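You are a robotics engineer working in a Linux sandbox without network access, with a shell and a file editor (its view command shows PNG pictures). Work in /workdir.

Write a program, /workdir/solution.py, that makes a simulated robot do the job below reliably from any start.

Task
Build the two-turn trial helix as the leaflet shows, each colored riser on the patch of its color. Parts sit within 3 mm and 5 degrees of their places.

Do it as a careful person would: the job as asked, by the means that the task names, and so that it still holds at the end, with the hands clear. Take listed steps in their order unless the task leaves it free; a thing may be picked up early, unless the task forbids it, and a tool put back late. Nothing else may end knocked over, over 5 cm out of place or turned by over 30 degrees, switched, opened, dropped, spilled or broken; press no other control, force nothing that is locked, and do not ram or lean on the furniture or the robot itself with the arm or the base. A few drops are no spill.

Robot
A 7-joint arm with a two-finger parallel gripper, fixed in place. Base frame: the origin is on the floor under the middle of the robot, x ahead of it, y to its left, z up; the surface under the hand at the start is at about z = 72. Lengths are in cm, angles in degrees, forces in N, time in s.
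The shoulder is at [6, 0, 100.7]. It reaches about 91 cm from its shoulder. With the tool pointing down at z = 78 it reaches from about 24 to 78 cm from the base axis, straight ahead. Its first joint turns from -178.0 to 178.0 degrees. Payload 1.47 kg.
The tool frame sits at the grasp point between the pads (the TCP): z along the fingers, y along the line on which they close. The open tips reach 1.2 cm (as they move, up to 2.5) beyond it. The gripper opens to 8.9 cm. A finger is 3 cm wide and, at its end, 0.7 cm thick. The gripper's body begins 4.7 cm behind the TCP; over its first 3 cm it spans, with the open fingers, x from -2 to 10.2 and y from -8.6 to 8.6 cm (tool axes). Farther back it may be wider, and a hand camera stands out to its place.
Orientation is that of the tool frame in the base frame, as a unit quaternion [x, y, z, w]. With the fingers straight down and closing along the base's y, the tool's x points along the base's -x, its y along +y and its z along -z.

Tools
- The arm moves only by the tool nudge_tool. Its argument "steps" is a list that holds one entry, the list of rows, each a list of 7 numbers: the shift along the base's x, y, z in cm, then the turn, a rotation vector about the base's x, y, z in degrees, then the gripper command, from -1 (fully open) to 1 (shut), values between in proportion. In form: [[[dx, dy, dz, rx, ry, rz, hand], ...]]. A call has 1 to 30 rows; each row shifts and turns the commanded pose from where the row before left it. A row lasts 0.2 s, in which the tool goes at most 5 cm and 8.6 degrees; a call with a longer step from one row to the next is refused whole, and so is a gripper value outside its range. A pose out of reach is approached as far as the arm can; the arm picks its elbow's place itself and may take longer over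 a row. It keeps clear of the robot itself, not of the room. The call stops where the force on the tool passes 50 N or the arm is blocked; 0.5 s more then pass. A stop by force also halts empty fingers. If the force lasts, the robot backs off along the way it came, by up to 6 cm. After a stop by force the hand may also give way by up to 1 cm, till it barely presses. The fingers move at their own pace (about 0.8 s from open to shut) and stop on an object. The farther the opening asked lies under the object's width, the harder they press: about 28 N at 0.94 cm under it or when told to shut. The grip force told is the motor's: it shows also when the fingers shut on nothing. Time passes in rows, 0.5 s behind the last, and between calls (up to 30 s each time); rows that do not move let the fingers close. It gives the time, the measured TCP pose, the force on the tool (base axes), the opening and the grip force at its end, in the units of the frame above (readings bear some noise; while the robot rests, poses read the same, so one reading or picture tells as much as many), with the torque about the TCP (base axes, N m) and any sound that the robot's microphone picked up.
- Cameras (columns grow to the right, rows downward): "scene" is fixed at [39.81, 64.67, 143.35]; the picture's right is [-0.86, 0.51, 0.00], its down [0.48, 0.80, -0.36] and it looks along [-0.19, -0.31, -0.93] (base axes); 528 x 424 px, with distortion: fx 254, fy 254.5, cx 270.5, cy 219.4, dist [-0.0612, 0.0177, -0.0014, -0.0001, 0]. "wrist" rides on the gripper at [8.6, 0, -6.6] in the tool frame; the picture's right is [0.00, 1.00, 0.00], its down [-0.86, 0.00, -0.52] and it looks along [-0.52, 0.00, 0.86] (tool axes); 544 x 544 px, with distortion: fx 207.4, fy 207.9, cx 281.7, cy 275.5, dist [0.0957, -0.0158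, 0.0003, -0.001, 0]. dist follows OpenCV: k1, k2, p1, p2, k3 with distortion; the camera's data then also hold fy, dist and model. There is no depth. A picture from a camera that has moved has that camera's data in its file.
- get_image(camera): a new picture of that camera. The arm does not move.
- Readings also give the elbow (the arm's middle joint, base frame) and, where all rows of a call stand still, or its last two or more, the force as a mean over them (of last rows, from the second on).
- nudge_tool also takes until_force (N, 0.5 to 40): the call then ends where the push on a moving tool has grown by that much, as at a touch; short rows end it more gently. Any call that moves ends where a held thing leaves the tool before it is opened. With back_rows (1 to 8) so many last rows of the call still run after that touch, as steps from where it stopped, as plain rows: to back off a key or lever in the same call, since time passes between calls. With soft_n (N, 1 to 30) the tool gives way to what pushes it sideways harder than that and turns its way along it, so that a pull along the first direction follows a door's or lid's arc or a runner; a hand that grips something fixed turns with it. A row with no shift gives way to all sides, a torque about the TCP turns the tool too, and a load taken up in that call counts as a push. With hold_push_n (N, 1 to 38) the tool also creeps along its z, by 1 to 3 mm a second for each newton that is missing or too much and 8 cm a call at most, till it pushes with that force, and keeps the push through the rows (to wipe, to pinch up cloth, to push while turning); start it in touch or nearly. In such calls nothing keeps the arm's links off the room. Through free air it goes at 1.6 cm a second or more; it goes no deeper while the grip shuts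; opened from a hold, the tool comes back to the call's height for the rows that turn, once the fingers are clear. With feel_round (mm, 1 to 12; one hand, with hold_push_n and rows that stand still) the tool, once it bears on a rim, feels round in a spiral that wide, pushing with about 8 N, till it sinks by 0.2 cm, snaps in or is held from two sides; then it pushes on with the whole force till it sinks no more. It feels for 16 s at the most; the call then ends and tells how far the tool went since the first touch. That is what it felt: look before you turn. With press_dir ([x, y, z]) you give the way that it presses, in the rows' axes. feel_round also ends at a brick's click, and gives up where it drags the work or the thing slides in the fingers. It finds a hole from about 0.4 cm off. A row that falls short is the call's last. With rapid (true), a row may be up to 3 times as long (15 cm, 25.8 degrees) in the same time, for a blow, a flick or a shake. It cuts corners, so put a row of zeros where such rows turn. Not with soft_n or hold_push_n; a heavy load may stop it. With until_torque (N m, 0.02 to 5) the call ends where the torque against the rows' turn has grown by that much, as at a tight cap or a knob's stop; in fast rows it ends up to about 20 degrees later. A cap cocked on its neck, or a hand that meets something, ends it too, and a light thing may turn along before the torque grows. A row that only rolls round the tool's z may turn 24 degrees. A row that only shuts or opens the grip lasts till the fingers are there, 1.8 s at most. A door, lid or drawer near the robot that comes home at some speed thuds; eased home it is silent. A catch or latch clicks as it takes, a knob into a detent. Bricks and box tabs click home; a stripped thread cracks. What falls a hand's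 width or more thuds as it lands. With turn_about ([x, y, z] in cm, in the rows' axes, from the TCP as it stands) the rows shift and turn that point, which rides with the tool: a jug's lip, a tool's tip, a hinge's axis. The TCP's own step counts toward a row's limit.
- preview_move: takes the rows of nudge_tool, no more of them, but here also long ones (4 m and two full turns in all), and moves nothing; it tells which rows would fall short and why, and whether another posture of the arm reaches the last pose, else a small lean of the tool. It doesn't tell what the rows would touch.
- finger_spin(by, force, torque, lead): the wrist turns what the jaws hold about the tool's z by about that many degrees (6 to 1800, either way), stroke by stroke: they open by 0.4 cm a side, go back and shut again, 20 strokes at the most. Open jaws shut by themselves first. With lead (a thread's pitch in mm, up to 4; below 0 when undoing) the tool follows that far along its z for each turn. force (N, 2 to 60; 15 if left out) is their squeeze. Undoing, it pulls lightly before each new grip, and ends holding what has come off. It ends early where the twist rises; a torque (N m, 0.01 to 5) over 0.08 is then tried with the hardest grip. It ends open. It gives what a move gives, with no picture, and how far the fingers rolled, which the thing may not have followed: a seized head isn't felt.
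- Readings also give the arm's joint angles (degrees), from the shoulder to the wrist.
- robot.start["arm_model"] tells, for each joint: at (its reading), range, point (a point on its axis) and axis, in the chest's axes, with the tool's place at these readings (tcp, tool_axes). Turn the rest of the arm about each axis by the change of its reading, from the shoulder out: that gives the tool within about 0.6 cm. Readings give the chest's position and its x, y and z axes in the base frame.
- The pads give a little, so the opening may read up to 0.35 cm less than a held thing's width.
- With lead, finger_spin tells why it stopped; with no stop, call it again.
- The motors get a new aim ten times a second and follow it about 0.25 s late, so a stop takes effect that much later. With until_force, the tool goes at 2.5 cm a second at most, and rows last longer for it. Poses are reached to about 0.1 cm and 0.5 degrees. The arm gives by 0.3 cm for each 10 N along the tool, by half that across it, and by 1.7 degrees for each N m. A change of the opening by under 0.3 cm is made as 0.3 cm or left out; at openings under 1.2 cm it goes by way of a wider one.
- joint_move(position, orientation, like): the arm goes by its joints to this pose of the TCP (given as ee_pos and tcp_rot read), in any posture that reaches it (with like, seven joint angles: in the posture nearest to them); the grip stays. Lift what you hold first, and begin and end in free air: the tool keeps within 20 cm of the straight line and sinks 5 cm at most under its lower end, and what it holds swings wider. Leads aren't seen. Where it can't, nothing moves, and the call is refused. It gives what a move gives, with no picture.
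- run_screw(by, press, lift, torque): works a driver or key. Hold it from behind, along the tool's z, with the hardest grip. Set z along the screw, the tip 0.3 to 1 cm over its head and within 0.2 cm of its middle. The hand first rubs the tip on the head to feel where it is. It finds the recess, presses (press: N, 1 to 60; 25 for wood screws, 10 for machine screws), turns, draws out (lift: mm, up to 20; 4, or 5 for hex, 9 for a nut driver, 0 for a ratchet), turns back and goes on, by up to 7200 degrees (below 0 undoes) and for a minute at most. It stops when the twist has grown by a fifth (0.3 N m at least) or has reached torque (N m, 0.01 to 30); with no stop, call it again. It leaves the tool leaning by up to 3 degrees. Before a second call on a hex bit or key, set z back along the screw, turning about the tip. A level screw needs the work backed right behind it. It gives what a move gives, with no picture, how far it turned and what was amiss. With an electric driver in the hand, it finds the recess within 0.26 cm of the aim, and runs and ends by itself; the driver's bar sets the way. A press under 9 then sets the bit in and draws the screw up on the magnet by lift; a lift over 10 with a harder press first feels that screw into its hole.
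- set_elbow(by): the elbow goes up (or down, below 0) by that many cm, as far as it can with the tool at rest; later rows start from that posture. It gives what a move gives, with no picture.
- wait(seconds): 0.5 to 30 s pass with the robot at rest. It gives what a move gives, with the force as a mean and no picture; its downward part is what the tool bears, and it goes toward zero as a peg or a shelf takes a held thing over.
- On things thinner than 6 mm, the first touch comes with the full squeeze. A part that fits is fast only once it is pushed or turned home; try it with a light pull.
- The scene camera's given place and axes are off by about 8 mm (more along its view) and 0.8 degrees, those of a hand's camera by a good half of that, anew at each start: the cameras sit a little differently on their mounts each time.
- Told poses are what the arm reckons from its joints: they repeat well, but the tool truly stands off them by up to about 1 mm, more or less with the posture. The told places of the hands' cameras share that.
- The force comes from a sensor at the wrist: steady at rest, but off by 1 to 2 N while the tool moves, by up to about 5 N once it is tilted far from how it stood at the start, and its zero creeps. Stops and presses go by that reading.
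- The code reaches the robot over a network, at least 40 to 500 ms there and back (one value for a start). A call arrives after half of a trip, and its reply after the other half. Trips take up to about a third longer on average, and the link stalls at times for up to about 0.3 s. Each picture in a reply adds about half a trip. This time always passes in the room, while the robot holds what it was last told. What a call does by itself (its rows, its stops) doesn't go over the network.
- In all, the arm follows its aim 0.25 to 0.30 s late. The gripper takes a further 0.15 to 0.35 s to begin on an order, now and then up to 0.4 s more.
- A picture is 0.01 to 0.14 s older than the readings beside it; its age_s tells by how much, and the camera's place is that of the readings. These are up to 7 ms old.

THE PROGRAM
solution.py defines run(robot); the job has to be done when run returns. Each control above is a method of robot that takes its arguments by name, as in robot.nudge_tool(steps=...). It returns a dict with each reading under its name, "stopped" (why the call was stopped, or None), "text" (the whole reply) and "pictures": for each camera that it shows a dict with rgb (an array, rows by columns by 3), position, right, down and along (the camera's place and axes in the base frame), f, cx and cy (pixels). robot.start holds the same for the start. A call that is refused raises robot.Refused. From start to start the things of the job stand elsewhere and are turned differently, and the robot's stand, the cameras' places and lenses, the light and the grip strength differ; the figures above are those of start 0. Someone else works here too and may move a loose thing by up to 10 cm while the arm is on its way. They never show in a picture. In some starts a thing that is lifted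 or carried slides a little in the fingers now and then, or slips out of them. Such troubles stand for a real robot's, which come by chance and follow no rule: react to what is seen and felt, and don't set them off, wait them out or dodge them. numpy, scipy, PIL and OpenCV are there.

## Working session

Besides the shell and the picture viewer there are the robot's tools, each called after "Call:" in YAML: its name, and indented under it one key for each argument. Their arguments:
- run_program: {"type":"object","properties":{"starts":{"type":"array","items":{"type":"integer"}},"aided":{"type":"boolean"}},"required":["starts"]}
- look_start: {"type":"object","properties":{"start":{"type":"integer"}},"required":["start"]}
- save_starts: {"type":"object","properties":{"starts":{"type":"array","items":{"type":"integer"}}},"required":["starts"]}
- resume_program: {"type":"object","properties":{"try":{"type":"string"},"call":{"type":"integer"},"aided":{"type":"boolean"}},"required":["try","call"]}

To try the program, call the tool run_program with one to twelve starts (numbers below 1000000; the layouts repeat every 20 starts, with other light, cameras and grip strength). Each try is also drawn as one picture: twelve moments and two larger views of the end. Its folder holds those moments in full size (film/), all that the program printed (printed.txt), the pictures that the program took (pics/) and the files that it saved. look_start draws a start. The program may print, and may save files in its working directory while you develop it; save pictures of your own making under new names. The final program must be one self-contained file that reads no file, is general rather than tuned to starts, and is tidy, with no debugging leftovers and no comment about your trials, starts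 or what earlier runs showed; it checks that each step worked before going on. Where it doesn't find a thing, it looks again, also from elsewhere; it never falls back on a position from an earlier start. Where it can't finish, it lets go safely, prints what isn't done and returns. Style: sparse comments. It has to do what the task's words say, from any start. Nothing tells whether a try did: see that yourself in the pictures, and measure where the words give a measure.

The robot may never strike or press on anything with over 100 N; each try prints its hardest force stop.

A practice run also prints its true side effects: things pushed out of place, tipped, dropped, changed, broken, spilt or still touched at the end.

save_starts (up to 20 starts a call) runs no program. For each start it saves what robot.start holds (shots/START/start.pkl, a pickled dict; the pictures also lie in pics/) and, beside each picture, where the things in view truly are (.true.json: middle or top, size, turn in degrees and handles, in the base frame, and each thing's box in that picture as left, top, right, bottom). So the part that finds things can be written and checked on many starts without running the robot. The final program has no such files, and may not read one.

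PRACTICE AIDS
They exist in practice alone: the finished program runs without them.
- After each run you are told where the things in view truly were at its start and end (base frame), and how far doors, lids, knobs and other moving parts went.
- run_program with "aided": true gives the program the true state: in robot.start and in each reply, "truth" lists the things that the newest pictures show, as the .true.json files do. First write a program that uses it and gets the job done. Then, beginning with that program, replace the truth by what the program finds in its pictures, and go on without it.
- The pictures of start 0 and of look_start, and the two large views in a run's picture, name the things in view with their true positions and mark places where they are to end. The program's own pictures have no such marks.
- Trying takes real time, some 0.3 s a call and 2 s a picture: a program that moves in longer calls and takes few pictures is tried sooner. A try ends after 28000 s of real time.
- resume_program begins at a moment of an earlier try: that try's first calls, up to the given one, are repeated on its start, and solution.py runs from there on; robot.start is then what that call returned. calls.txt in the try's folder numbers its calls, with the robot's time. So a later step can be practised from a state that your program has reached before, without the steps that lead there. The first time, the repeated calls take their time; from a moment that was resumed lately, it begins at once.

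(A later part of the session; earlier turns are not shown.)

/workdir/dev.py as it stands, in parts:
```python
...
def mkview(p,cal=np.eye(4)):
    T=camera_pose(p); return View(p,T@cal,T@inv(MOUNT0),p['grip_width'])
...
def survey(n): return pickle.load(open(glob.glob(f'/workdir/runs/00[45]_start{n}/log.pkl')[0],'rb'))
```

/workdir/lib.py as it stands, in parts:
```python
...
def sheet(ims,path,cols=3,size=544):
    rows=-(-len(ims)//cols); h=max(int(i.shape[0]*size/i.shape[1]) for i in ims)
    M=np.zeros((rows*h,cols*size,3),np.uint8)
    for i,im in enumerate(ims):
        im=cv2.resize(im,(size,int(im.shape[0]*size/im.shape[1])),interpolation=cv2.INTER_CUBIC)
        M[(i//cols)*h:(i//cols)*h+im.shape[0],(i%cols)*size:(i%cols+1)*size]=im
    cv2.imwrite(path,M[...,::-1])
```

```bash
cd /workdir && ls -la . src v | head -100 && cat src/a_geometry.py
```

```text
.:
total 84
drwxr-xr-x  8 agent agent 4096 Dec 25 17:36 .
drwxr-xr-x 22 root  root  4096 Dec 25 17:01 ..
-rw-r--r--  1 agent agent  256 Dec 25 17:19 cal0.npy
-rw-r--r--  1 agent agent 6602 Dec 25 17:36 cals.pkl
-rw-r--r--  1 agent agent 1060 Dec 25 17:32 dev.py
-rw-r--r--  1 agent agent 1387 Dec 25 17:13 devmove.py
-rw-r--r--  1 agent agent  402 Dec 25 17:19 fit0.pkl
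-rw-r--r--  1 agent agent  498 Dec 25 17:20 fit1.pkl
-rw-r--r--  1 agent agent 1395 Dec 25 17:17 lib.py
-rw-r--r--  1 agent agent 2849 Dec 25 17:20 meas.py
-rw-r--r--  1 agent agent  900 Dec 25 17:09 mosaic.py
drwxr-xr-x  2 agent agent 4096 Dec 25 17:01 pics
drwxr-xr-x 24 agent agent 4096 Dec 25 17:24 runs
drwxr-xr-x 22 agent agent 4096 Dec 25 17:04 shots
-rw-r--r--  1 agent agent 2373 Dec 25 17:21 solution.py
drwxr-xr-x  2 agent agent 4096 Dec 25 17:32 src
drwxr-xr-x  3 agent agent 4096 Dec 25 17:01 start0
-rw-r--r--  1 agent agent  979 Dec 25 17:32 t_board.py
drwxr-xr-x  2 agent agent 4096 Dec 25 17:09 v

src:
total 36
drwxr-xr-x 2 agent agent  4096 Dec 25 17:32 .
drwxr-xr-x 8 agent agent  4096 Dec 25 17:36 ..
-rw-r--r-- 1 agent agent 13179 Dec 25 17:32 a_geometry.py
-rw-r--r-- 1 agent agent  9173 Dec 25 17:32 b_vision.py

v:
total 17176
drwxr-xr-x 2 agent agent    4096 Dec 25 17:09 .
drwxr-xr-x 8 agent agent    4096 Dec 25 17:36 ..
-rw-r--r-- 1 agent agent 2129773 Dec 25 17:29 a.png
-rw-r--r-- 1 agent agent 1191263 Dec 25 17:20 b.png
-rw-r--r-- 1 agent agent 1975533 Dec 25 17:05 m0.png
-rw-r--r-- 1 agent agent 1956362 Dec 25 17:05 m1.png
-rw-r--r-- 1 agent agent 1903430 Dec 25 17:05 m2.png
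-rw-r--r-- 1 agent agent  579182 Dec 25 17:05 m3.png
-rw-r--r-- 1 agent agent 4408697 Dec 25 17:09 mos.png
-rw-r--r-- 1 agent agent 3420379 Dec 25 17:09 mos_ref.png
"""Builds the two-turn trial helix.

Every part is found and followed by fitting its edges to the wrist camera's pictures, also while it is
in the fingers. Lengths are in cm, angles in degrees, poses are 4 x 4 matrices in the base frame.
"""
import itertools

import cv2
import numpy as np
from scipy.spatial.transform import Rotation

TABLE_Z = 72.0
BOARD_THICKNESS = 0.9
RADIUS = 12.0
RISE = 1.1
ARCH_HEIGHT = 4.4
RISER_HEIGHTS = {"red": 1.4, "yellow": 2.5, "green": 3.6, "blue": 4.7}
LONG_PIN, SHORT_PIN = 1.4, 0.8
FULL_OPENING = 8.87

# Colours as log(red / green), log(blue / green) and the spread of each.
CHROMA = {
    "red": (1.02, -0.18, 0.22, 0.2), "yellow": (0.22, -1.3, 0.2, 0.4), "green": (-0.5, -0.5, 0.2, 0.2),
    "blue": (-0.3, 0.43, 0.2, 0.2), "orange": (0.7, -0.7, 0.2, 0.27), "wood": (0.2, -0.37, 0.13, 0.15),
    "white": (0.07, -0.1, 0.12, 0.12), "black": (0.04, -0.06, 0.14, 0.16),
}


# ---------------------------------------------------------------- poses and solids

def pose(x=0.0, y=0.0, z=0.0, yaw=0.0, pitch=0.0, roll=0.0):
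    T = np.eye(4)
    T[:3, :3] = Rotation.from_euler("xyz", [roll, pitch, yaw], degrees=True).as_matrix()
    T[:3, 3] = x, y, z
    return T


def twist(v):
    T = np.eye(4)
    T[:3, :3] = cv2.Rodrigues(np.radians(v[3:6]))[0]
    T[:3, 3] = v[:3]
    return T


def inv(T):
    return np.linalg.inv(T)


def carry(T, points):
    return np.asarray(points, float) @ T[:3, :3].T + T[:3, 3]


def raised(T, dz):
    return pose(z=dz) @ T


def heading(T):
    return np.degrees(np.arctan2(T[1, 0], T[0, 0]))


def lean(T):
    return np.degrees(np.arccos(min(1.0, abs(T[2, 2]))))


def turn_between(A, B):
    return Rotation.from_matrix(B[:3, :3] @ A[:3, :3].T).as_rotvec(degrees=True)


def gap(A, B):
    return np.linalg.norm(A[:3, 3] - B[:3, 3])


def wrap(angle):
    return (angle + 180.0) % 360.0 - 180.0


def unit(v):
    return v / np.maximum(np.linalg.norm(v, axis=-1, keepdims=True), 1e-9)


DOWN = pose(pitch=180)


class Solids:
    """A set of oriented boxes."""

    def __init__(self, frames=(), halves=()):
        self.frames = np.reshape(frames, (-1, 4, 4))
        self.halves = np.reshape(halves, (-1, 3))

    @staticmethod
    def box(xs, ys, zs):
        low, high = np.sort([xs, ys, zs]).T
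        return Solids(pose(*(low + high) / 2), (high - low) / 2)

    @staticmethod
    def join(sets):
        sets = [Solids(), *sets]
        return Solids(np.concatenate([s.frames for s in sets]), np.concatenate([s.halves for s in sets]))

    def moved(self, T):
        return Solids(T @ self.frames, self.halves)

    def grown(self, margin):
        return Solids(self.frames, self.halves + margin)

    def only(self, chosen):
        return Solids(self.frames[chosen], self.halves[chosen])

    def near(self, point, distance):
        away = np.linalg.norm(self.frames[:, :3, 3] - point, axis=1) - np.linalg.norm(self.halves, axis=1)
        return self.only(away < distance)

    def local(self, points):
        return (points[None] - self.frames[:, None, :3, 3]) @ self.frames[:, :3, :3]

    def corners(self):
        signs = np.array(list(itertools.product((-1, 1), repeat=3)))
        offsets = (self.halves[:, None] * signs) @ self.frames[:, :3, :3].transpose(0, 2, 1)
        return (self.frames[:, None, :3, 3] + offsets).reshape(-1, 3)

    def skin(self, spacing):
        points = []
        for T, half in zip(self.frames, self.halves):
            axes = [np.linspace(-h, h, int(2 * h / spacing) + 2) for h in half]
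            grid = np.stack(np.meshgrid(*axes), -1).reshape(-1, 3)
            points.append(carry(T, grid[(np.abs(grid) > half - 1e-6).any(1)]))
        return np.concatenate(points)

    def clearance(self, points):
        if not len(self.frames):
            return np.inf
        return (np.abs(self.local(points)) - self.halves[:, None]).max(2).min()

    def hide(self, eye, points):
        if not len(self.frames) or not len(points):
            return np.zeros(len(points), bool)
        middle = points.mean(0)
        line, spread = middle - eye, np.linalg.norm(points - middle, axis=1).max()
        offsets = self.frames[:, :3, 3] - eye
        aside = offsets - np.clip(offsets @ line / (line @ line), 0, 1)[:, None] * line
        boxes = self.only(np.linalg.norm(aside, axis=1) < spread + np.linalg.norm(self.halves, axis=1))
        start = boxes.local(eye[None])
        step = boxes.local(points) - start + 1e-9
        a, b = (-boxes.halves[:, None] - start) / step, (boxes.halves[:, None] - start) / step
        enter, leave = np.minimum(a, b).max(2), np.maximum(a, b).min(2)
        return ((enter < leave) & (enter < 1) & (leave > 0)).any(0)


def tip_reach(opening):
    """How far the fingertips stand beyond the TCP."""
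    return np.interp(opening, [0, 2.2, 3.6, 4.5, 5.3, 6.7, 8.87], [2.44, 2.51, 2.44, 2.35, 2.24, 1.93, 1.21])


def hand_solids(opening):
    tip, pad = tip_reach(opening), opening / 2
    sections = [(1.5, 0.72, 0, 1.8), (1.5, 1.2, 1.8, 4.0), (1.7, 2.2, 4.0, 5.4), (1.9, 4.2, 5.4, 9.0)]
    boxes = [Solids.box((-wide, wide), (side * pad, side * (pad + thick)), (tip - top, tip - foot))
             for wide, thick, foot, top in sections for side in (-1, 1)]
    return Solids.join(boxes + [Solids.box((-3.3, 3.3), (-5.0, 5.0), (-9.0, -5.2))])


CAMERA_SOLIDS = Solids.join([Solids.box((6.0, 10.6), (-2.5, 2.5), (-9.0, -4.7)),
                             Solids.box((-9.0, -3.3), (-3.0, 3.0), (-12.0, -8.0))])


# ---------------------------------------------------------------- the parts' shapes

UP = (0.0, 0.0, 1.0)


def line(a, b, face=UP, other=None, painted=False, spacing=0.4):
    """Edge samples as rows of point, tangent, two face normals and a flag: brighter on the left."""
    a, b = np.array(a, float), np.array(b, float)
    length = np.linalg.norm(b - a)
    along = np.linspace(0.25, length - 0.25, max(2, int(length / spacing)))
    return np.array([[*(a + unit(b - a) * s), *unit(b - a), *face, *(other or face), painted] for s in along])


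def ring(centre, radius, bright_inside, count=12):
    turn = 1 if bright_inside else -1
    angles = np.arange(count) * 2 * np.pi / count
    return np.array([[*(np.array(centre) + [radius * c, radius * s, 0]), -s * turn, c * turn, 0, *UP, *UP, 1]
                     for c, s in zip(np.cos(angles), np.sin(angles))])


def box_edges(x, y, height, spacing=0.4):
    edges = []
    for s in (-1, 1):
        for z, face in ((height, UP), (0, (0, 0, -1))):
            edges.append(line((-x, s * y, z), (x, s * y, z), face, (0, s, 0), spacing=spacing))
            edges.append(line((s * x, -y, z), (s * x, y, z), face, (s, 0, 0), spacing=spacing))
        for t in (-1, 1):
            edges.append(line((s * x, t * y, 0), (s * x, t * y, height), (s, 0, 0), (0, t, 0), spacing=spacing))
    return np.concatenate(edges)


def moved_edges(T, edges):
    turned = [edges[:, i:i + 3] @ T[:3, :3].T for i in (3, 6, 9)]
    return np.hstack([carry(T, edges[:, :3]), *turned, edges[:, 12:]])


def rectangle_print(x, y, centre=np.eye(4)):
    """What a rectangle looks like from above: 1 on it, -1 around it."""
    def weights(points):
        outside = (np.abs(carry(inv(centre), points)[..., :2]) - (x, y)).max(-1)
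        return (outside < 0) * 1.0 - ((outside > 0.15) & (outside < 0.9))
    return weights


class Shape:
    """A part's model. Its origin lies under its middle; `top` is the height of its upper face there."""

    def __init__(self, name, edges, solids, top, prints, holes=(), pin=LONG_PIN, symmetric=True):
        self.name, self.edges, self.solids, self.top, self.prints = name, edges, solids, top, prints
        self.holes, self.pin = np.array(holes, float), pin
        self.turns = [np.eye(4), pose(yaw=180)] if symmetric else [np.eye(4)]
        self.skin = solids.skin(0.7)
        self.size = np.linalg.norm(self.skin[:, :2], axis=1).max()


def pin_solids(height):
    places = [(0, -1, LONG_PIN), (0, 1, LONG_PIN), (-3, 0, SHORT_PIN), (3, 0, SHORT_PIN)]
    return [Solids.box((x - 0.3, x + 0.3), (y - 0.3, y + 0.3), (height, height + h)) for x, y, h in places]


def riser_shape(colour):
    h = RISER_HEIGHTS[colour]
    solids = Solids.join([Solids.box((-3.65, 3.65), (-2, 2), (0, h))] + pin_solids(h))
    return Shape(colour + " riser", box_edges(3.65, 2, h), solids, h, [(colour, rectangle_print(3.65, 2))],
                 [(-3, 0, 0), (3, 0, 0)], SHORT_PIN)


def arch_shape():
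    h, under, leg = ARCH_HEIGHT, ARCH_HEIGHT - 0.6, 2.35
    outer = box_edges(3.65, 2, h)
    edges = [outer[(outer[:, 2] > 0.1) | (np.abs(outer[:, 0]) > leg + 0.2)]]
    for s, t in itertools.product((-1, 1), repeat=2):
        edges.append(line((0, t * 2, under), (s * leg, t * 2, under), (0, t, 0), (0, 0, -1)))
        edges.append(line((s * leg, t * 2, 0), (s * leg, t * 2, under), (0, t, 0), (-s, 0, 0)))
        edges.append(line((s * leg, 0, 0), (s * leg, t * 2, 0), (-s, 0, 0), (0, 0, -1)))
    boxes = [Solids.box((s * leg, s * 3.65), (-2, 2), (0, h)) for s in (-1, 1)]
    solids = Solids.join(boxes + [Solids.box((-3.65, 3.65), (-2, 2), (under, h))] + pin_solids(h))
    return Shape("arch riser", np.concatenate(edges), solids, h, [("white", rectangle_print(3.65, 2))],
                 [(-3, 0, 0), (3, 0, 0)], SHORT_PIN)


def block_shape(name, colour, marks):
    x, y, h = 1.9, 0.92, 1.6
    edges = np.concatenate([box_edges(x, y, h, 0.25), ring((0, 0, h), 0.34, False), *marks(y, h)])
    return Shape(name, edges, Solids.box((-x, x), (-y, y), (0, h)), h, [(colour, rectangle_print(x, y))],
                 [(0, 0, 0)])


def screw_heads(y, h):
    return [ring((s * 1.15, 0, h + 0.1), 0.34, True) for s in (-1, 1)]


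def stripes(y, h):
    corners = [(-y, 0), (-y, h), (y, h), (y, 0)]
    faces = [(0, -1, 0), UP, (0, 1, 0)]
    edges = []
    for x, way in ((-1.46, -1), (-0.84, 1), (0.84, -1), (1.46, 1)):
        for face, a, b in zip(faces, corners, corners[1:]):
            edges.append(line(*[(x, *a), (x, *b)][::way], face, painted=True, spacing=0.3))
    return edges


def on_arc(radius, angle, below=0.0):
    """A point of an arc's deck; the angle counts from its middle toward its high end."""
    a = np.radians(angle)
    return np.array([radius * np.cos(a) - RADIUS, radius * np.sin(a), 1.55 + RISE * angle / 90 - below])


def arc_shape():
    hole_radius, hole_angle, end = np.hypot(RADIUS, 1), 45 - np.degrees(np.arctan2(1, RADIUS)), 44.75
    edges = []
    for radius, way in ((10.16, 1), (11.54, -1), (12.46, 1), (13.84, -1)):
        for angle in np.linspace(-43, 43, 30):
            if abs(radius - RADIUS) > 1 or abs(abs(angle) - hole_angle) > 2.5:
                tangent = unit(on_arc(radius, angle + way) - on_arc(radius, angle - way))
                edges.append([[*on_arc(radius, angle), *tangent, *UP, *UP, 1]])
    boxes = []
    for s in (-1, 1):
        edges.append(ring(on_arc(hole_radius, s * hole_angle), 0.34, False, 20))
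        edges.append(line(on_arc(10, s * end), on_arc(14, s * end), spacing=0.3))
        foot = pose(*on_arc(RADIUS, s * 39.5)[:2], RISE * (s > 0), yaw=s * 39.5)
        boxes.append(Solids.box((-2, 2), (-1.1, 1.1), (0, 0.6)).moved(foot))
    for angle in np.arange(-40, 41, 10):
        deck = pose(*on_arc(RADIUS, angle), yaw=angle, roll=3.3)
        boxes.append(Solids.box((-2, 2), (-1.1, 1.1), (-0.5, 0)).moved(deck))

    def weights(points):
        across = np.abs(np.hypot(points[..., 0] + RADIUS, points[..., 1]) - RADIUS)
        inside = np.abs(np.arctan2(points[..., 1], points[..., 0] + RADIUS)) < np.radians(end)
        return inside * ((across < 0.46) * 1.0 - ((across > 0.6) & (across < 1.75)))

    holes = [(*on_arc(hole_radius, s * hole_angle)[:2], RISE * (s > 0)) for s in (-1, 1)]
    return Shape("roadbed arc", np.concatenate(edges), Solids.join(boxes), 1.55, [("wood", weights)], holes,
                 symmetric=False)


def station(quarter, z=0.0):
    """A place on the helix in the board's frame, counted in quarter turns from the red patch."""
    return pose(yaw=90 * quarter) @ pose(RADIUS, 0, z)


def board_shape():
    def outline(x, y):
        return [line(a, b, spacing=0.6) for a, b in itertools.pairwise([(x, y, 0), (-x, y, 0), (-x, -y, 0),
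                                                                         (x, -y, 0), (x, y, 0)])]

    edges = [moved_edges(station(k), side) for k in range(4) for side in outline(4.09, 2.39)]
    edges += [moved_edges(pose(yaw=45), side[::2]) for side in outline(14.44, 14.44)]
    boxes = [Solids.box((-14.5, 14.5), (-14.5, 14.5), (-BOARD_THICKNESS, 0)).moved(pose(yaw=45))]
    boxes += [Solids.box((x - 0.3, x + 0.3), (-0.3, 0.3), (0, SHORT_PIN)).moved(station(k))
              for k in range(4) for x in (-3, 3)]
    prints = [(colour, rectangle_print(4.1, 2.4, station(k))) for k, colour in enumerate(RISER_HEIGHTS)]
    return Shape("baseboard", np.concatenate(edges), Solids.join(boxes), 0.0, prints, symmetric=False)


BOARD, ARC, ARCH = board_shape(), arc_shape(), arch_shape()
RISERS = [riser_shape(colour) for colour in RISER_HEIGHTS]
FEEDER = block_shape("feeder terminal", "black", screw_heads)
BUMPER = block_shape("track bumper", "orange", stripes)
```

```bash
cd /workdir && cat src/b_vision.py && cat dev.py && cat t_board.py
```

```text
# ---------------------------------------------------------------- seeing

def camera_pose(picture):
    T = np.eye(4)
    axes = np.array([picture["right"], picture["down"], picture["along"]], float).T
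    T[:3, :3] = Rotation.from_matrix(axes).as_matrix()
    T[:3, 3] = picture["position"]
    return T


class View:
    """A picture with its camera's pose and, for the wrist camera, the hand that stands in it."""

    def __init__(self, picture, camera, tool=None, opening=FULL_OPENING):
        self.rgb = np.asarray(picture["rgb"], np.float32)
        self.camera, self.tool, self.opening = camera, tool, opening
        self.focal = np.array([picture["f"], picture.get("fy", picture["f"])])
        self.centre = np.array([picture["cx"], picture["cy"]])
        self.dist = picture.get("dist", np.zeros(5))
        self.hand = Solids() if tool is None else hand_solids(opening).moved(tool)
        self.colours = {}

    def project(self, points):
        local = (points - self.camera[:3, 3]) @ self.camera[:3, :3]
        depth = np.maximum(local[..., 2], 1e-3)
        x, y = local[..., 0] / depth, local[..., 1] / depth
        r = x * x + y * y
        k1, k2, p1, p2, k3 = self.dist
        radial = np.where(r < 2.8, 1 + r * (k1 + r * (k2 + r * k3)), 10.0)
        bent = np.stack([x * radial + 2 * p1 * x * y + p2 * (r + 2 * x * x),
                         y * radial + p1 * (r + 2 * y * y) + 2 * p2 * x * y], -1)
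        return np.clip(bent * self.focal + self.centre, -1e4, 1e4)

    def inside(self, pixels, border=5):
        return ((pixels > border) & (pixels < np.array(self.rgb.shape[1::-1]) - 1 - border)).all(-1)

    def shows(self, points, blockers):
        seen = self.inside(self.project(points))
        seen[seen] = ~Solids.join([blockers, self.hand.grown(0.1)]).hide(self.camera[:3, 3], points[seen])
        return seen

    def colour(self, name):
        """How much each pixel looks like that colour, from 0 to 1."""
        if name not in self.colours:
            soft = cv2.GaussianBlur(self.rgb, (0, 0), 0.7) + 10
            a, b, spread_a, spread_b = CHROMA[name]
            like = np.exp(-0.5 * ((np.log(soft[..., 0] / soft[..., 1]) - a) / spread_a) ** 2
                          - 0.5 * ((np.log(soft[..., 2] / soft[..., 1]) - b) / spread_b) ** 2)
            light = soft.mean(2) / np.percentile(soft[::4, ::4].mean(2), 85)
            if name in ("white", "wood"):
                like *= np.minimum(light, 1.3) ** 2
            if name == "black":
                like *= np.clip((0.62 - light) / 0.2, 0, 1)
            if self.tool is not None:
                for T, half in zip(self.hand.frames, self.hand.halves):
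                    pixels = self.project(Solids(T, half).skin(0.6))
                    pixels = pixels[self.inside(pixels, -150)].astype(np.int32)
                    if len(pixels):
                        cv2.fillConvexPoly(like, cv2.convexHull(pixels), float("nan"))
            self.colours[name] = like
        return self.colours[name]

    def visible(self, edges, blockers):
        to_eye = unit(self.camera[:3, 3] - edges[:, :3])
        facing = np.stack([(edges[:, 6:9] * to_eye).sum(1), (edges[:, 9:12] * to_eye).sum(1)])
        grazing = ((facing > 0) & (facing < 0.1)).any(0)
        seen = (facing.max(0) > 0.15) & ~grazing & (np.abs((edges[:, 3:6] * to_eye).sum(1)) < 0.96)
        seen[seen] = self.shows(edges[seen, :3] + 0.12 * to_eye[seen], blockers)
        return seen

    def match(self, edges, reach):
        """Looks across each edge sample for the picture's edge: pixel, normal, offset and contrast."""
        pixels = self.project(edges[:, :3])
        along = unit(self.project(edges[:, :3] + 0.01 * edges[:, 3:6]) - pixels)
        normal = np.c_[along[:, 1], -along[:, 0]]
        steps = np.arange(-reach - 1, reach + 1.01, 0.5)
        profile = 0
        for side in (-1, 0, 1):
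            at = ((pixels + side * along)[:, None] + steps[:, None] * normal[:, None]).astype(np.float32)
            profile = profile + cv2.remap(self.rgb, at, None, cv2.INTER_CUBIC, borderMode=cv2.BORDER_REPLICATE) / 3
        change = profile[:, 2:] - profile[:, :-2]
        slope = np.where(edges[:, 12:] > 0, np.maximum(change.mean(2), 0), np.sqrt((change ** 2).mean(2)))
        before, here, after = slope[:, :-2], slope[:, 1:-1], slope[:, 2:]
        contrast = here / (profile[:, 2:-2].mean(2) + 40) * ((here >= before) & (here > after))
        appeal = contrast / (contrast + 0.05) * np.exp(-0.7 * (steps[2:-2] / reach) ** 2)
        best = np.arange(len(edges)), appeal.argmax(1)
        bend = np.minimum(before[best] - 2 * here[best] + after[best], -1e-6)
        offset = steps[2:-2][best[1]] + 0.25 * np.clip((before[best] - after[best]) / bend, -1, 1)
        return pixels + offset[:, None] * normal, normal, offset, contrast[best]


def sharp(contrast):
    return np.clip((contrast - 0.012) / 0.04, 0, 1)


def fit(edges, views, place, spread, blockers, reaches):
    """Finds the x for which the edges, posed by place(x, view), lie on the pictures' edges.

    Gives x, the share of the visible edge samples that the pictures bear out, and their number.
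    """
    spread = np.array(spread, float)
    x = np.zeros(len(spread))

    def sighted():
        chosen = [(v, edges[v.visible(moved_edges(place(x, v), edges), blockers(place(x, v), v))]) for v in views]
        return [(v, e) for v, e in chosen if len(e)]

    def matched(reach):
        return [v.match(moved_edges(place(x, v), e), reach) for v, e in seen]

    def residuals(at):
        return np.concatenate([((v.project(carry(place(at, v), e[:, :3])) - m[0]) * m[1]).sum(1)
                               for (v, e), m in zip(seen, matches)])

    for i, reach in enumerate(reaches):
        if i % 3 == 0:
            seen = sighted()
        if not seen:
            return x, 0.0, 0
        matches = matched(reach)
        start = residuals(x)
        slopes = np.stack([(residuals(x + step) - start) / 0.01 for step in np.eye(len(x)) * 0.01], 1)
        trust, step = sharp(np.concatenate([m[3] for m in matches])), np.zeros(len(x))
        for scale in (0.6, 0.35, 0.2, 0.2):
            weights = trust / (1 + ((start + slopes @ step) / (scale * reach)) ** 2) ** 2
            step = -np.linalg.solve((slopes.T * weights) @ slopes + np.diag(spread ** -2),
                                    (slopes.T * weights) @ start + x / spread ** 2)
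        x = x + step
    support = np.concatenate([sharp(m[3]) * np.exp(-(m[2] / 0.7) ** 2) for m in matched(2)])
    return x, support.mean(), len(support)


class Sighting:
    def __init__(self, at, score, count):
        self.at, self.score, self.count = at, score, count


def track(shape, guess, views, others, spread, reaches=(4, 3, 2, 1.5)):
    def blockers(T, view):
        return Solids.join([others, Solids() if shape is ARC else shape.solids.grown(-0.02).moved(T)])

    x, score, count = fit(shape.edges, views, lambda x, view: guess @ twist(x), spread, blockers, reaches)
    return Sighting(guess @ twist(x), score, count)


def propose(shape, views, frame, extent, count):
    """Likely upright poses of a part that stands at the frame's height, from its colours seen from above."""
    cell = 0.3
    xs, ys = (np.arange(-half - shape.size, half + shape.size, cell) for half in extent)
    plane = carry(raised(frame, shape.top), np.stack([*np.meshgrid(xs, ys), np.zeros((len(ys), len(xs)))], -1))
    sums = np.zeros((len(shape.prints), *plane.shape[:2]), np.float32)
    total = np.full(plane.shape[:2], 0.01, np.float32)
    for view in views:
        pixels = view.project(plane).astype(np.float32)
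        steep = unit(view.camera[:3, 3] - plane)[..., 2] ** 4
        likes = np.array([cv2.remap(view.colour(name), pixels, None, cv2.INTER_LINEAR, borderValue=float("nan"))
                          for name, _ in shape.prints])
        weight = steep * np.isfinite(likes[0])
        sums += np.nan_to_num(likes) * weight
        total += weight
    half = int((shape.size + 0.9) / cell)
    ticks = np.arange(-half, half + 1) * cell
    patch = np.stack([*np.meshgrid(ticks, ticks), np.zeros((len(ticks), len(ticks)))], -1)
    best, best_yaw = np.full(total.shape, -np.inf), np.zeros(total.shape)
    for yaw in np.arange(0, 360 / len(shape.turns), 4 if shape.size > 5 else 10):
        response = 0
        for like, (_, weights) in zip(sums / total, shape.prints):
            w = weights(carry(pose(yaw=-yaw), patch))
            kernel = (w > 0) / (w > 0).sum() - (w < 0) / (w < 0).sum()
            response = response + cv2.filter2D(like, -1, kernel.astype(np.float32)) / len(shape.prints)
        best_yaw[response > best] = yaw
        best = np.maximum(best, response)
    best[(np.abs(ys)[:, None] > extent[1]) | (np.abs(xs) > extent[0])] = -np.inf
    guesses = []
    while len(guesses) < count and best.max() > 0.12:
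        row, column = np.unravel_index(best.argmax(), best.shape)
        guesses.append((frame @ pose(xs[column], ys[row], yaw=best_yaw[row, column]), best[row, column]))
        best[np.hypot(xs - xs[column], (ys - ys[row])[:, None]) < min(shape.size, 3.0)] = -np.inf
    return guesses
import sys,glob,pickle,time,json
src=''.join(open(f).read() for f in sorted(glob.glob('/workdir/src/[a-z]_*.py')))
exec(src)
from lib import sheet
MOUNT0=pose(8.65,0,-6.645,yaw=90,roll=-31.16)
def mkview(p,cal=np.eye(4)):
    T=camera_pose(p); return View(p,T@cal,T@inv(MOUNT0),p['grip_width'])
def draw(view,items,blockers=Solids(),s=2,crop=None):
    im=cv2.resize(view.rgb.astype(np.uint8),None,fx=s,fy=s,interpolation=cv2.INTER_CUBIC)
    for shape,T,*c in items:
        e=moved_edges(T,shape.edges); e=e[view.visible(e,Solids.join([blockers,Solids() if shape is ARC else shape.solids.grown(-.02).moved(T)]))]
        for u in (view.project(e[:,:3])+.5)*s-.5: cv2.circle(im,(int(round(u[0]*16)),int(round(u[1]*16))),14,c[0] if c else (0,255,255),-1,cv2.LINE_AA,4)
    if crop is not None:
        u=(view.project(np.array(crop[0]))*s).astype(int); h=crop[1]*s; im=cv2.copyMakeBorder(im,h,h,h,h,0)[max(0,u[1]):u[1]+2*h,max(0,u[0]):u[0]+2*h]
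    return im
def survey(n): return pickle.load(open(glob.glob(f'/workdir/runs/00[45]_start{n}/log.pkl')[0],'rb'))
from dev import *
cals={}
for n in range(20):
    s=pickle.load(open(f'shots/{n}/start.pkl','rb')); L=survey(n); tr=L[0]['truth'][0]; t0=time.time()
    V=[View(s['pictures']['scene'],camera_pose(s['pictures']['scene'])),mkview({**s['pictures']['wrist'],'grip_width':8.87})]
    g=propose(BOARD,V,pose(*s['ee_pos'][:2],72.9),(55,55),2)
    t1=time.time()
    V=[mkview(L[i]) for i in(0,5,10,11,12)]
    B=propose(BOARD,V,pose(*g[0][0][:3,3]),(6,6),1)[0][0]
    x,sc,cnt=fit(BOARD.edges,V,lambda x,v:v.camera@inv(twist(x[6:]))@inv(v.camera)@B@twist(x[:6]),(1,1,.5,.3,.3,3,.5,.5,.5,.7,.7,.7),lambda T,v:Solids(),(12,9,6,4,3,2,1.5))
    B=B@twist(x[:6]); cals[n]=(twist(x[6:]),B)
    print(n,[round(a[1],2) for a in g],np.round(g[0][0][:2,3]-tr['centre'][:2],1),'|',np.round(B[:3,3]-[*tr['centre'][:2],72.9],2),round(wrap(heading(B)+135-tr['yaw']),1),round(lean(B),2),np.round(x[6:],2),round(sc,2),cnt,round(t1-t0,1),round(time.time()-t1,1))
pickle.dump(cals,open('cals.pkl','wb'))
```

```bash
cd /workdir && cat solution.py && cat devmove.py
```

```text
import numpy as np, pickle
from scipy.spatial.transform import Rotation as Rot
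def down(yaw,pitch=0,roll=0): return Rot.from_euler('z',yaw,degrees=True)*Rot.from_quat([0,1,0,0])*Rot.from_euler('yx',[pitch,roll],degrees=True)
class M:
    def __init__(s,robot):
        s.robot=robot; s.r=robot.start; s.p=np.array(s.r['ee_pos']); s.R=Rot.from_quat(s.r['tcp_rot']); s.hand=-1; s.log=[]
    def rows(s,rows,**k):
        for i in range(0,len(rows),30):
            s.r=s.robot.nudge_tool(steps=[[list(map(float,x)) for x in rows[i:i+30]]],**k)
        return s.r
    def move(s,p,R=None,step=3,**k):
        R=s.R if R is None else R
        d=np.array(p)-s.p; w=(R*s.R.inv()).as_rotvec(degrees=True)
        n=int(max(1,np.ceil(np.linalg.norm(d)/step),np.ceil(np.linalg.norm(w)/8)))
        s.rows([[*(d/n),*(w/n),s.hand]]*n,**k); s.p=np.array(p,float); s.R=R
        e=(Rot.from_quat(s.r['tcp_rot'])*R.inv()).as_rotvec(degrees=True)
        if s.r['stopped']: s.p=np.array(s.r['ee_pos']); s.R=Rot.from_quat(s.r['tcp_rot'])
        return np.round(np.array(s.r['ee_pos'])-p,2),np.round(e,2),s.r['stopped']
    def pic(s,tag=''):
        r=s.robot.get_image(camera='wrist'); p=dict(r['pictures']['wrist']); p['tag']=tag
        for k in('ee_pos','tcp_rot','grip_width','joint angles'): p[k]=s.r[k]
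        s.log.append(p); return r
    def save(s): pickle.dump(s.log,open('log.pkl','wb'))
def run(robot):
    m=M(robot)
    b=[t for t in robot.start['truth'] if 'baseboard' in t['name']][0]; c=np.array(b['centre'][:2])
    d=np.array([1,1])/2**.5; l=np.array([-1,1])/2**.5
    az=lambda p:np.degrees(np.arctan2(p[1],p[0]-6))
    st={'yaw':az(m.p)-180-m.r['joint angles'][6]}
    def go(p,yaw,pitch=0):
        p=np.array(p,float); r=np.hypot(p[0]-6,p[1]); 
        if r>64: p[:2]=np.array([6,0])+(p[:2]-[6,0])*64/r
        while abs(yaw-st['yaw'])>120:
            st['yaw']+=np.sign(yaw-st['yaw'])*100; m.move((m.p+p)/2,down(st['yaw']))
        e=m.move(p,down(yaw,pitch)); st['yaw']=yaw
        if abs(e[0]).max()>.3 or abs(e[1]).max()>.6 or e[2]: print('off',p,e)
    for a,s in ((-8,0),(-8,-19),(-10,-38),(10,-36),(10,-18),(10,0),(10,18),(10,36),(-10,38),(-8,19)):
        go([*(c+a*d+s*l),98],-135); m.pic('survey')
    for yaw,pitch in((-45,15),(-135,-15),(-225,15)):
        go([*c,89],yaw,pitch); m.pic('cal')
    m.log[0]['truth']=robot.start['truth']
    m.save()
import numpy as np, pickle
from scipy.spatial.transform import Rotation as Rot
def down(yaw,pitch=0,roll=0): return Rot.from_euler('z',yaw,degrees=True)*Rot.from_quat([0,1,0,0])*Rot.from_euler('yx',[pitch,roll],degrees=True)
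class M:
    def __init__(s,robot):
        s.robot=robot; s.r=robot.start; s.p=np.array(s.r['ee_pos']); s.R=Rot.from_quat(s.r['tcp_rot']); s.hand=-1; s.log=[]
    def rows(s,rows,**k):
        for i in range(0,len(rows),30):
            s.r=s.robot.nudge_tool(steps=[[list(map(float,x)) for x in rows[i:i+30]]],**k)
        return s.r
    def move(s,p,R=None,step=3,**k):
        R=s.R if R is None else R
        d=np.array(p)-s.p; w=(R*s.R.inv()).as_rotvec(degrees=True)
        n=int(max(1,np.ceil(np.linalg.norm(d)/step),np.ceil(np.linalg.norm(w)/8)))
        s.rows([[*(d/n),*(w/n),s.hand]]*n,**k); s.p=np.array(p,float); s.R=R
        e=(Rot.from_quat(s.r['tcp_rot'])*R.inv()).as_rotvec(degrees=True)
        if s.r['stopped']: s.p=np.array(s.r['ee_pos']); s.R=Rot.from_quat(s.r['tcp_rot'])
        return np.round(np.array(s.r['ee_pos'])-p,2),np.round(e,2),s.r['stopped']
    def pic(s,tag=''):
        r=s.robot.get_image(camera='wrist'); p=dict(r['pictures']['wrist']); p['tag']=tag
        for k in('ee_pos','tcp_rot','grip_width','joint angles'): p[k]=s.r[k]
        s.log.append(p); return r
    def save(s): pickle.dump(s.log,open('log.pkl','wb'))
```

View /workdir/start0/pics/000_scene.png

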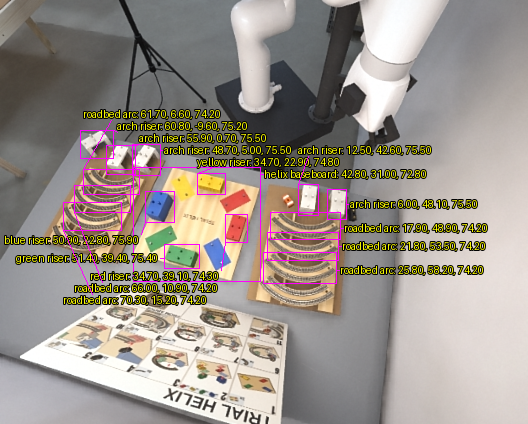

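```bash
cd /workdir && cat lib.py && python3 -c "
from dev import *
L=survey(0)
for t in L[0]['truth']: print({k:v for k,v in t.items() if k!='box'})
sheet([mkview(p).rgb.astype(np.uint8) for p in L[:12]],4,'v/a.png') if False else None
import inspect; print(inspect.signature(sheet))
"
```

```text
import numpy as np, cv2, json, pickle
from scipy.spatial.transform import Rotation as Rot
def K_of(p): return np.array([[p['f'],0,p['cx']],[0,p.get('fy',p['f']),p['cy']],[0,0,1.]])
def R_of(p): return np.array([p['right'],p['down'],p['along']],float)
def rays(p,uv):
    uv=np.asarray(uv,float).reshape(-1,1,2)
    n=cv2.undistortPointsIter(uv,K_of(p),np.array(p['dist'],float),None,None,(3,50,1e-8)).reshape(-1,2)
    return np.c_[n,np.ones(len(n))]@R_of(p)
def onz(p,uv,z):
    d=rays(p,uv); o=np.array(p['position'],float)
    return o+d*((z-o[2])/d[:,2])[:,None]
def proj(p,X):
    X=np.asarray(X,float); c=(X-np.array(p['position'],float))@R_of(p).T
    x=c[...,0]/c[...,2]; y=c[...,1]/c[...,2]; k1,k2,p1,p2,k3=p['dist']; r=x*x+y*y
    g=1+r*(k1+r*(k2+r*k3))
    return np.stack([p['f']*(x*g+2*p1*x*y+p2*(r+2*x*x))+p['cx'],p['fy']*(y*g+p1*(r+2*y*y)+2*p2*x*y)+p['cy']],-1)
def load(path):
    p=json.load(open(path[:-4]+'.json')); p['rgb']=cv2.imread(path)[...,::-1].copy(); return p
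def sheet(ims,path,cols=3,size=544):
    rows=-(-len(ims)//cols); h=max(int(i.shape[0]*size/i.shape[1]) for i in ims)
    M=np.zeros((rows*h,cols*size,3),np.uint8)
    for i,im in enumerate(ims):
        im=cv2.resize(im,(size,int(im.shape[0]*size/im.shape[1])),interpolation=cv2.INTER_CUBIC)
        M[(i//cols)*h:(i//cols)*h+im.shape[0],(i%cols)*size:(i%cols+1)*size]=im
    cv2.imwrite(path,M[...,::-1])
{'name': 'helix baseboard', 'centre': [42.8, 31.0, 72.8], 'size': [29.0, 29.0, 1.7], 'yaw': -45.0, 'tilt': 0, 'foot_top_z': [72.0, 73.7]}
{'name': 'red riser', 'centre': [34.7, 39.1, 74.3], 'size': [7.3, 4.0, 2.8], 'yaw': 45.0, 'tilt': 0, 'foot_top_z': [72.9, 75.7]}
{'name': 'yellow riser', 'centre': [34.7, 22.9, 74.8], 'size': [7.3, 4.0, 3.9], 'yaw': -45.0, 'tilt': 0, 'foot_top_z': [72.9, 76.8]}
{'name': 'green riser', 'centre': [51.4, 39.4, 75.4], 'size': [7.3, 4.0, 5.0], 'yaw': -45.0, 'tilt': 0, 'foot_top_z': [72.9, 77.9]}
{'name': 'blue riser', 'centre': [50.9, 22.8, 75.9], 'size': [7.3, 4.0, 6.1], 'yaw': 45.0, 'tilt': 0, 'foot_top_z': [72.9, 79.0]}
{'name': 'arch riser', 'centre': [6.0, 48.1, 75.5], 'size': [7.3, 4.0, 5.8], 'yaw': 50.0, 'tilt': 0, 'foot_top_z': [72.6, 78.4]}
{'name': 'arch riser', 'centre': [12.5, 42.6, 75.5], 'size': [7.3, 4.0, 5.8], 'yaw': 50.0, 'tilt': 0, 'foot_top_z': [72.6, 78.4]}
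{'name': 'arch riser', 'centre': [48.7, 5.0, 75.5], 'size': [7.3, 4.0, 5.8], 'yaw': 39.0, 'tilt': 0, 'foot_top_z': [72.6, 78.4]}
{'name': 'arch riser', 'centre': [55.9, 0.7, 75.5], 'size': [7.3, 4.0, 5.8], 'yaw': 45.0, 'tilt': 0, 'foot_top_z': [72.6, 78.4]}
{'name': 'arch riser', 'centre': [60.8, -9.6, 75.2], 'size': [7.3, 4.0, 5.8], 'yaw': -166.0, 'tilt': 6, 'foot_top_z': [72.0, 78.5]}
{'name': 'roadbed arc', 'centre': [17.9, 48.9, 74.2], 'size': [19.7, 6.8, 2.1], 'yaw': -40.0, 'tilt': 0, 'foot_top_z': [73.2, 75.3]}
{'name': 'roadbed arc', 'centre': [61.7, 6.6, 74.2], 'size': [19.7, 6.8, 2.1], 'yaw': -45.0, 'tilt': 0, 'foot_top_z': [73.2, 75.3]}
{'name': 'roadbed arc', 'centre': [21.8, 53.5, 74.2], 'size': [19.7, 6.8, 2.1], 'yaw': -40.0, 'tilt': 0, 'foot_top_z': [73.2, 75.3]}
{'name': 'roadbed arc', 'centre': [66.0, 10.9, 74.2], 'size': [19.7, 6.8, 2.1], 'yaw': -45.0, 'tilt': 0, 'foot_top_z': [73.2, 75.3]}
{'name': 'roadbed arc', 'centre': [25.8, 58.2, 74.2], 'size': [19.7, 6.8, 2.1], 'yaw': -40.0, 'tilt': 0, 'foot_top_z': [73.2, 75.3]}
{'name': 'roadbed arc', 'centre': [70.3, 15.2, 74.2], 'size': [19.7, 6.8, 2.1], 'yaw': -45.0, 'tilt': 0, 'foot_top_z': [73.2, 75.3]}
(ims, path, cols=3, size=544)
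```

```bash
cd /workdir && python3 -c "
from dev import *
L=survey(0)
sheet([mkview(p).rgb.astype(np.uint8) for p in L[:12]],'v/a.png',4,480)
import collections
for n in range(20):
    print(n,dict(collections.Counter(t['name'].split()[-1]+t['name'][0] for t in survey(n)[0]['truth'])))
"; ls runs/004_start0; ls runs/004_start0/* | head -30
```

```text
0 {'baseboardh': 1, 'riserr': 1, 'risery': 1, 'riserg': 1, 'riserb': 1, 'risera': 5, 'arcr': 6}
1 {'baseboardh': 1, 'riserr': 1, 'risery': 1, 'riserg': 1, 'riserb': 1, 'risera': 5, 'arcr': 6}
2 {'baseboardh': 1, 'riserr': 1, 'risery': 1, 'riserg': 1, 'riserb': 1, 'risera': 5, 'arcr': 6}
3 {'baseboardh': 1, 'riserr': 1, 'risery': 1, 'riserg': 1, 'riserb': 1, 'risera': 5, 'arcr': 6}
4 {'baseboardh': 1, 'riserr': 1, 'risery': 1, 'riserg': 1, 'riserb': 1, 'risera': 5, 'arcr': 6}
5 {'baseboardh': 1, 'riserr': 1, 'risery': 1, 'riserg': 1, 'riserb': 1, 'risera': 5, 'arcr': 6}
6 {'baseboardh': 1, 'riserr': 1, 'risery': 1, 'riserg': 1, 'riserb': 1, 'risera': 5, 'arcr': 6}
7 {'baseboardh': 1, 'riserr': 1, 'risery': 1, 'riserg': 1, 'riserb': 1, 'risera': 5, 'arcr': 6}
8 {'baseboardh': 1, 'riserr': 1, 'risery': 1, 'riserg': 1, 'riserb': 1, 'risera': 5, 'arcr': 6}
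9 {'baseboardh': 1, 'riserr': 1, 'risery': 1, 'riserg': 1, 'riserb': 1, 'risera': 5, 'arcr': 6}
10 {'baseboardh': 1, 'riserr': 1, 'risery': 1, 'riserg': 1, 'riserb': 1, 'risera': 5, 'arcr': 6}
11 {'baseboardh': 1, 'riserr': 1, 'risery': 1, 'riserg': 1, 'riserb': 1, 'risera': 5, 'arcr': 6}
12 {'baseboardh': 1, 'riserr': 1, 'risery': 1, 'riserg': 1, 'riserb': 1, 'risera': 5, 'arcr': 6}
13 {'baseboardh': 1, 'riserr': 1, 'risery': 1, 'riserg': 1, 'riserb': 1, 'risera': 5, 'arcr': 6}
14 {'baseboardh': 1, 'riserr': 1, 'risery': 1, 'riserg': 1, 'riserb': 1, 'risera': 5, 'arcr': 6}
15 {'baseboardh': 1, 'riserr': 1, 'risery': 1, 'riserg': 1, 'riserb': 1, 'risera': 5, 'arcr': 6}
16 {'baseboardh': 1, 'riserr': 1, 'risery': 1, 'riserg': 1, 'riserb': 1, 'risera': 5, 'arcr': 6}
17 {'baseboardh': 1, 'riserr': 1, 'risery': 1, 'riserg': 1, 'riserb': 1, 'risera': 5, 'arcr': 6}
18 {'baseboardh': 1, 'riserr': 1, 'risery': 1, 'riserg': 1, 'riserb': 1, 'risera': 5, 'arcr': 6}
19 {'baseboardh': 1, 'riserr': 1, 'risery': 1, 'riserg': 1, 'riserb': 1, 'risera': 5, 'arcr': 6}
calls.txt
film
film.png
log.pkl
pics
printed.txt
solution.py
runs/004_start0/calls.txt
runs/004_start0/film.png
runs/004_start0/log.pkl
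runs/004_start0/printed.txt
runs/004_start0/solution.py

runs/004_start0/film:
00_0s.png
01_6s.png
02_6s.png
03_12s.png
04_17s.png
05_22s.png
06_22s.png
07_27s.png
08_34s.png
09_41s.png
10_41s.png
11_42s.png

runs/004_start0/pics:
000_scene.json
000_scene.png
000_wrist.json
000_wrist.png
004_wrist.json
004_wrist.png
006_wrist.json
006_wrist.png
009_wrist.json
```

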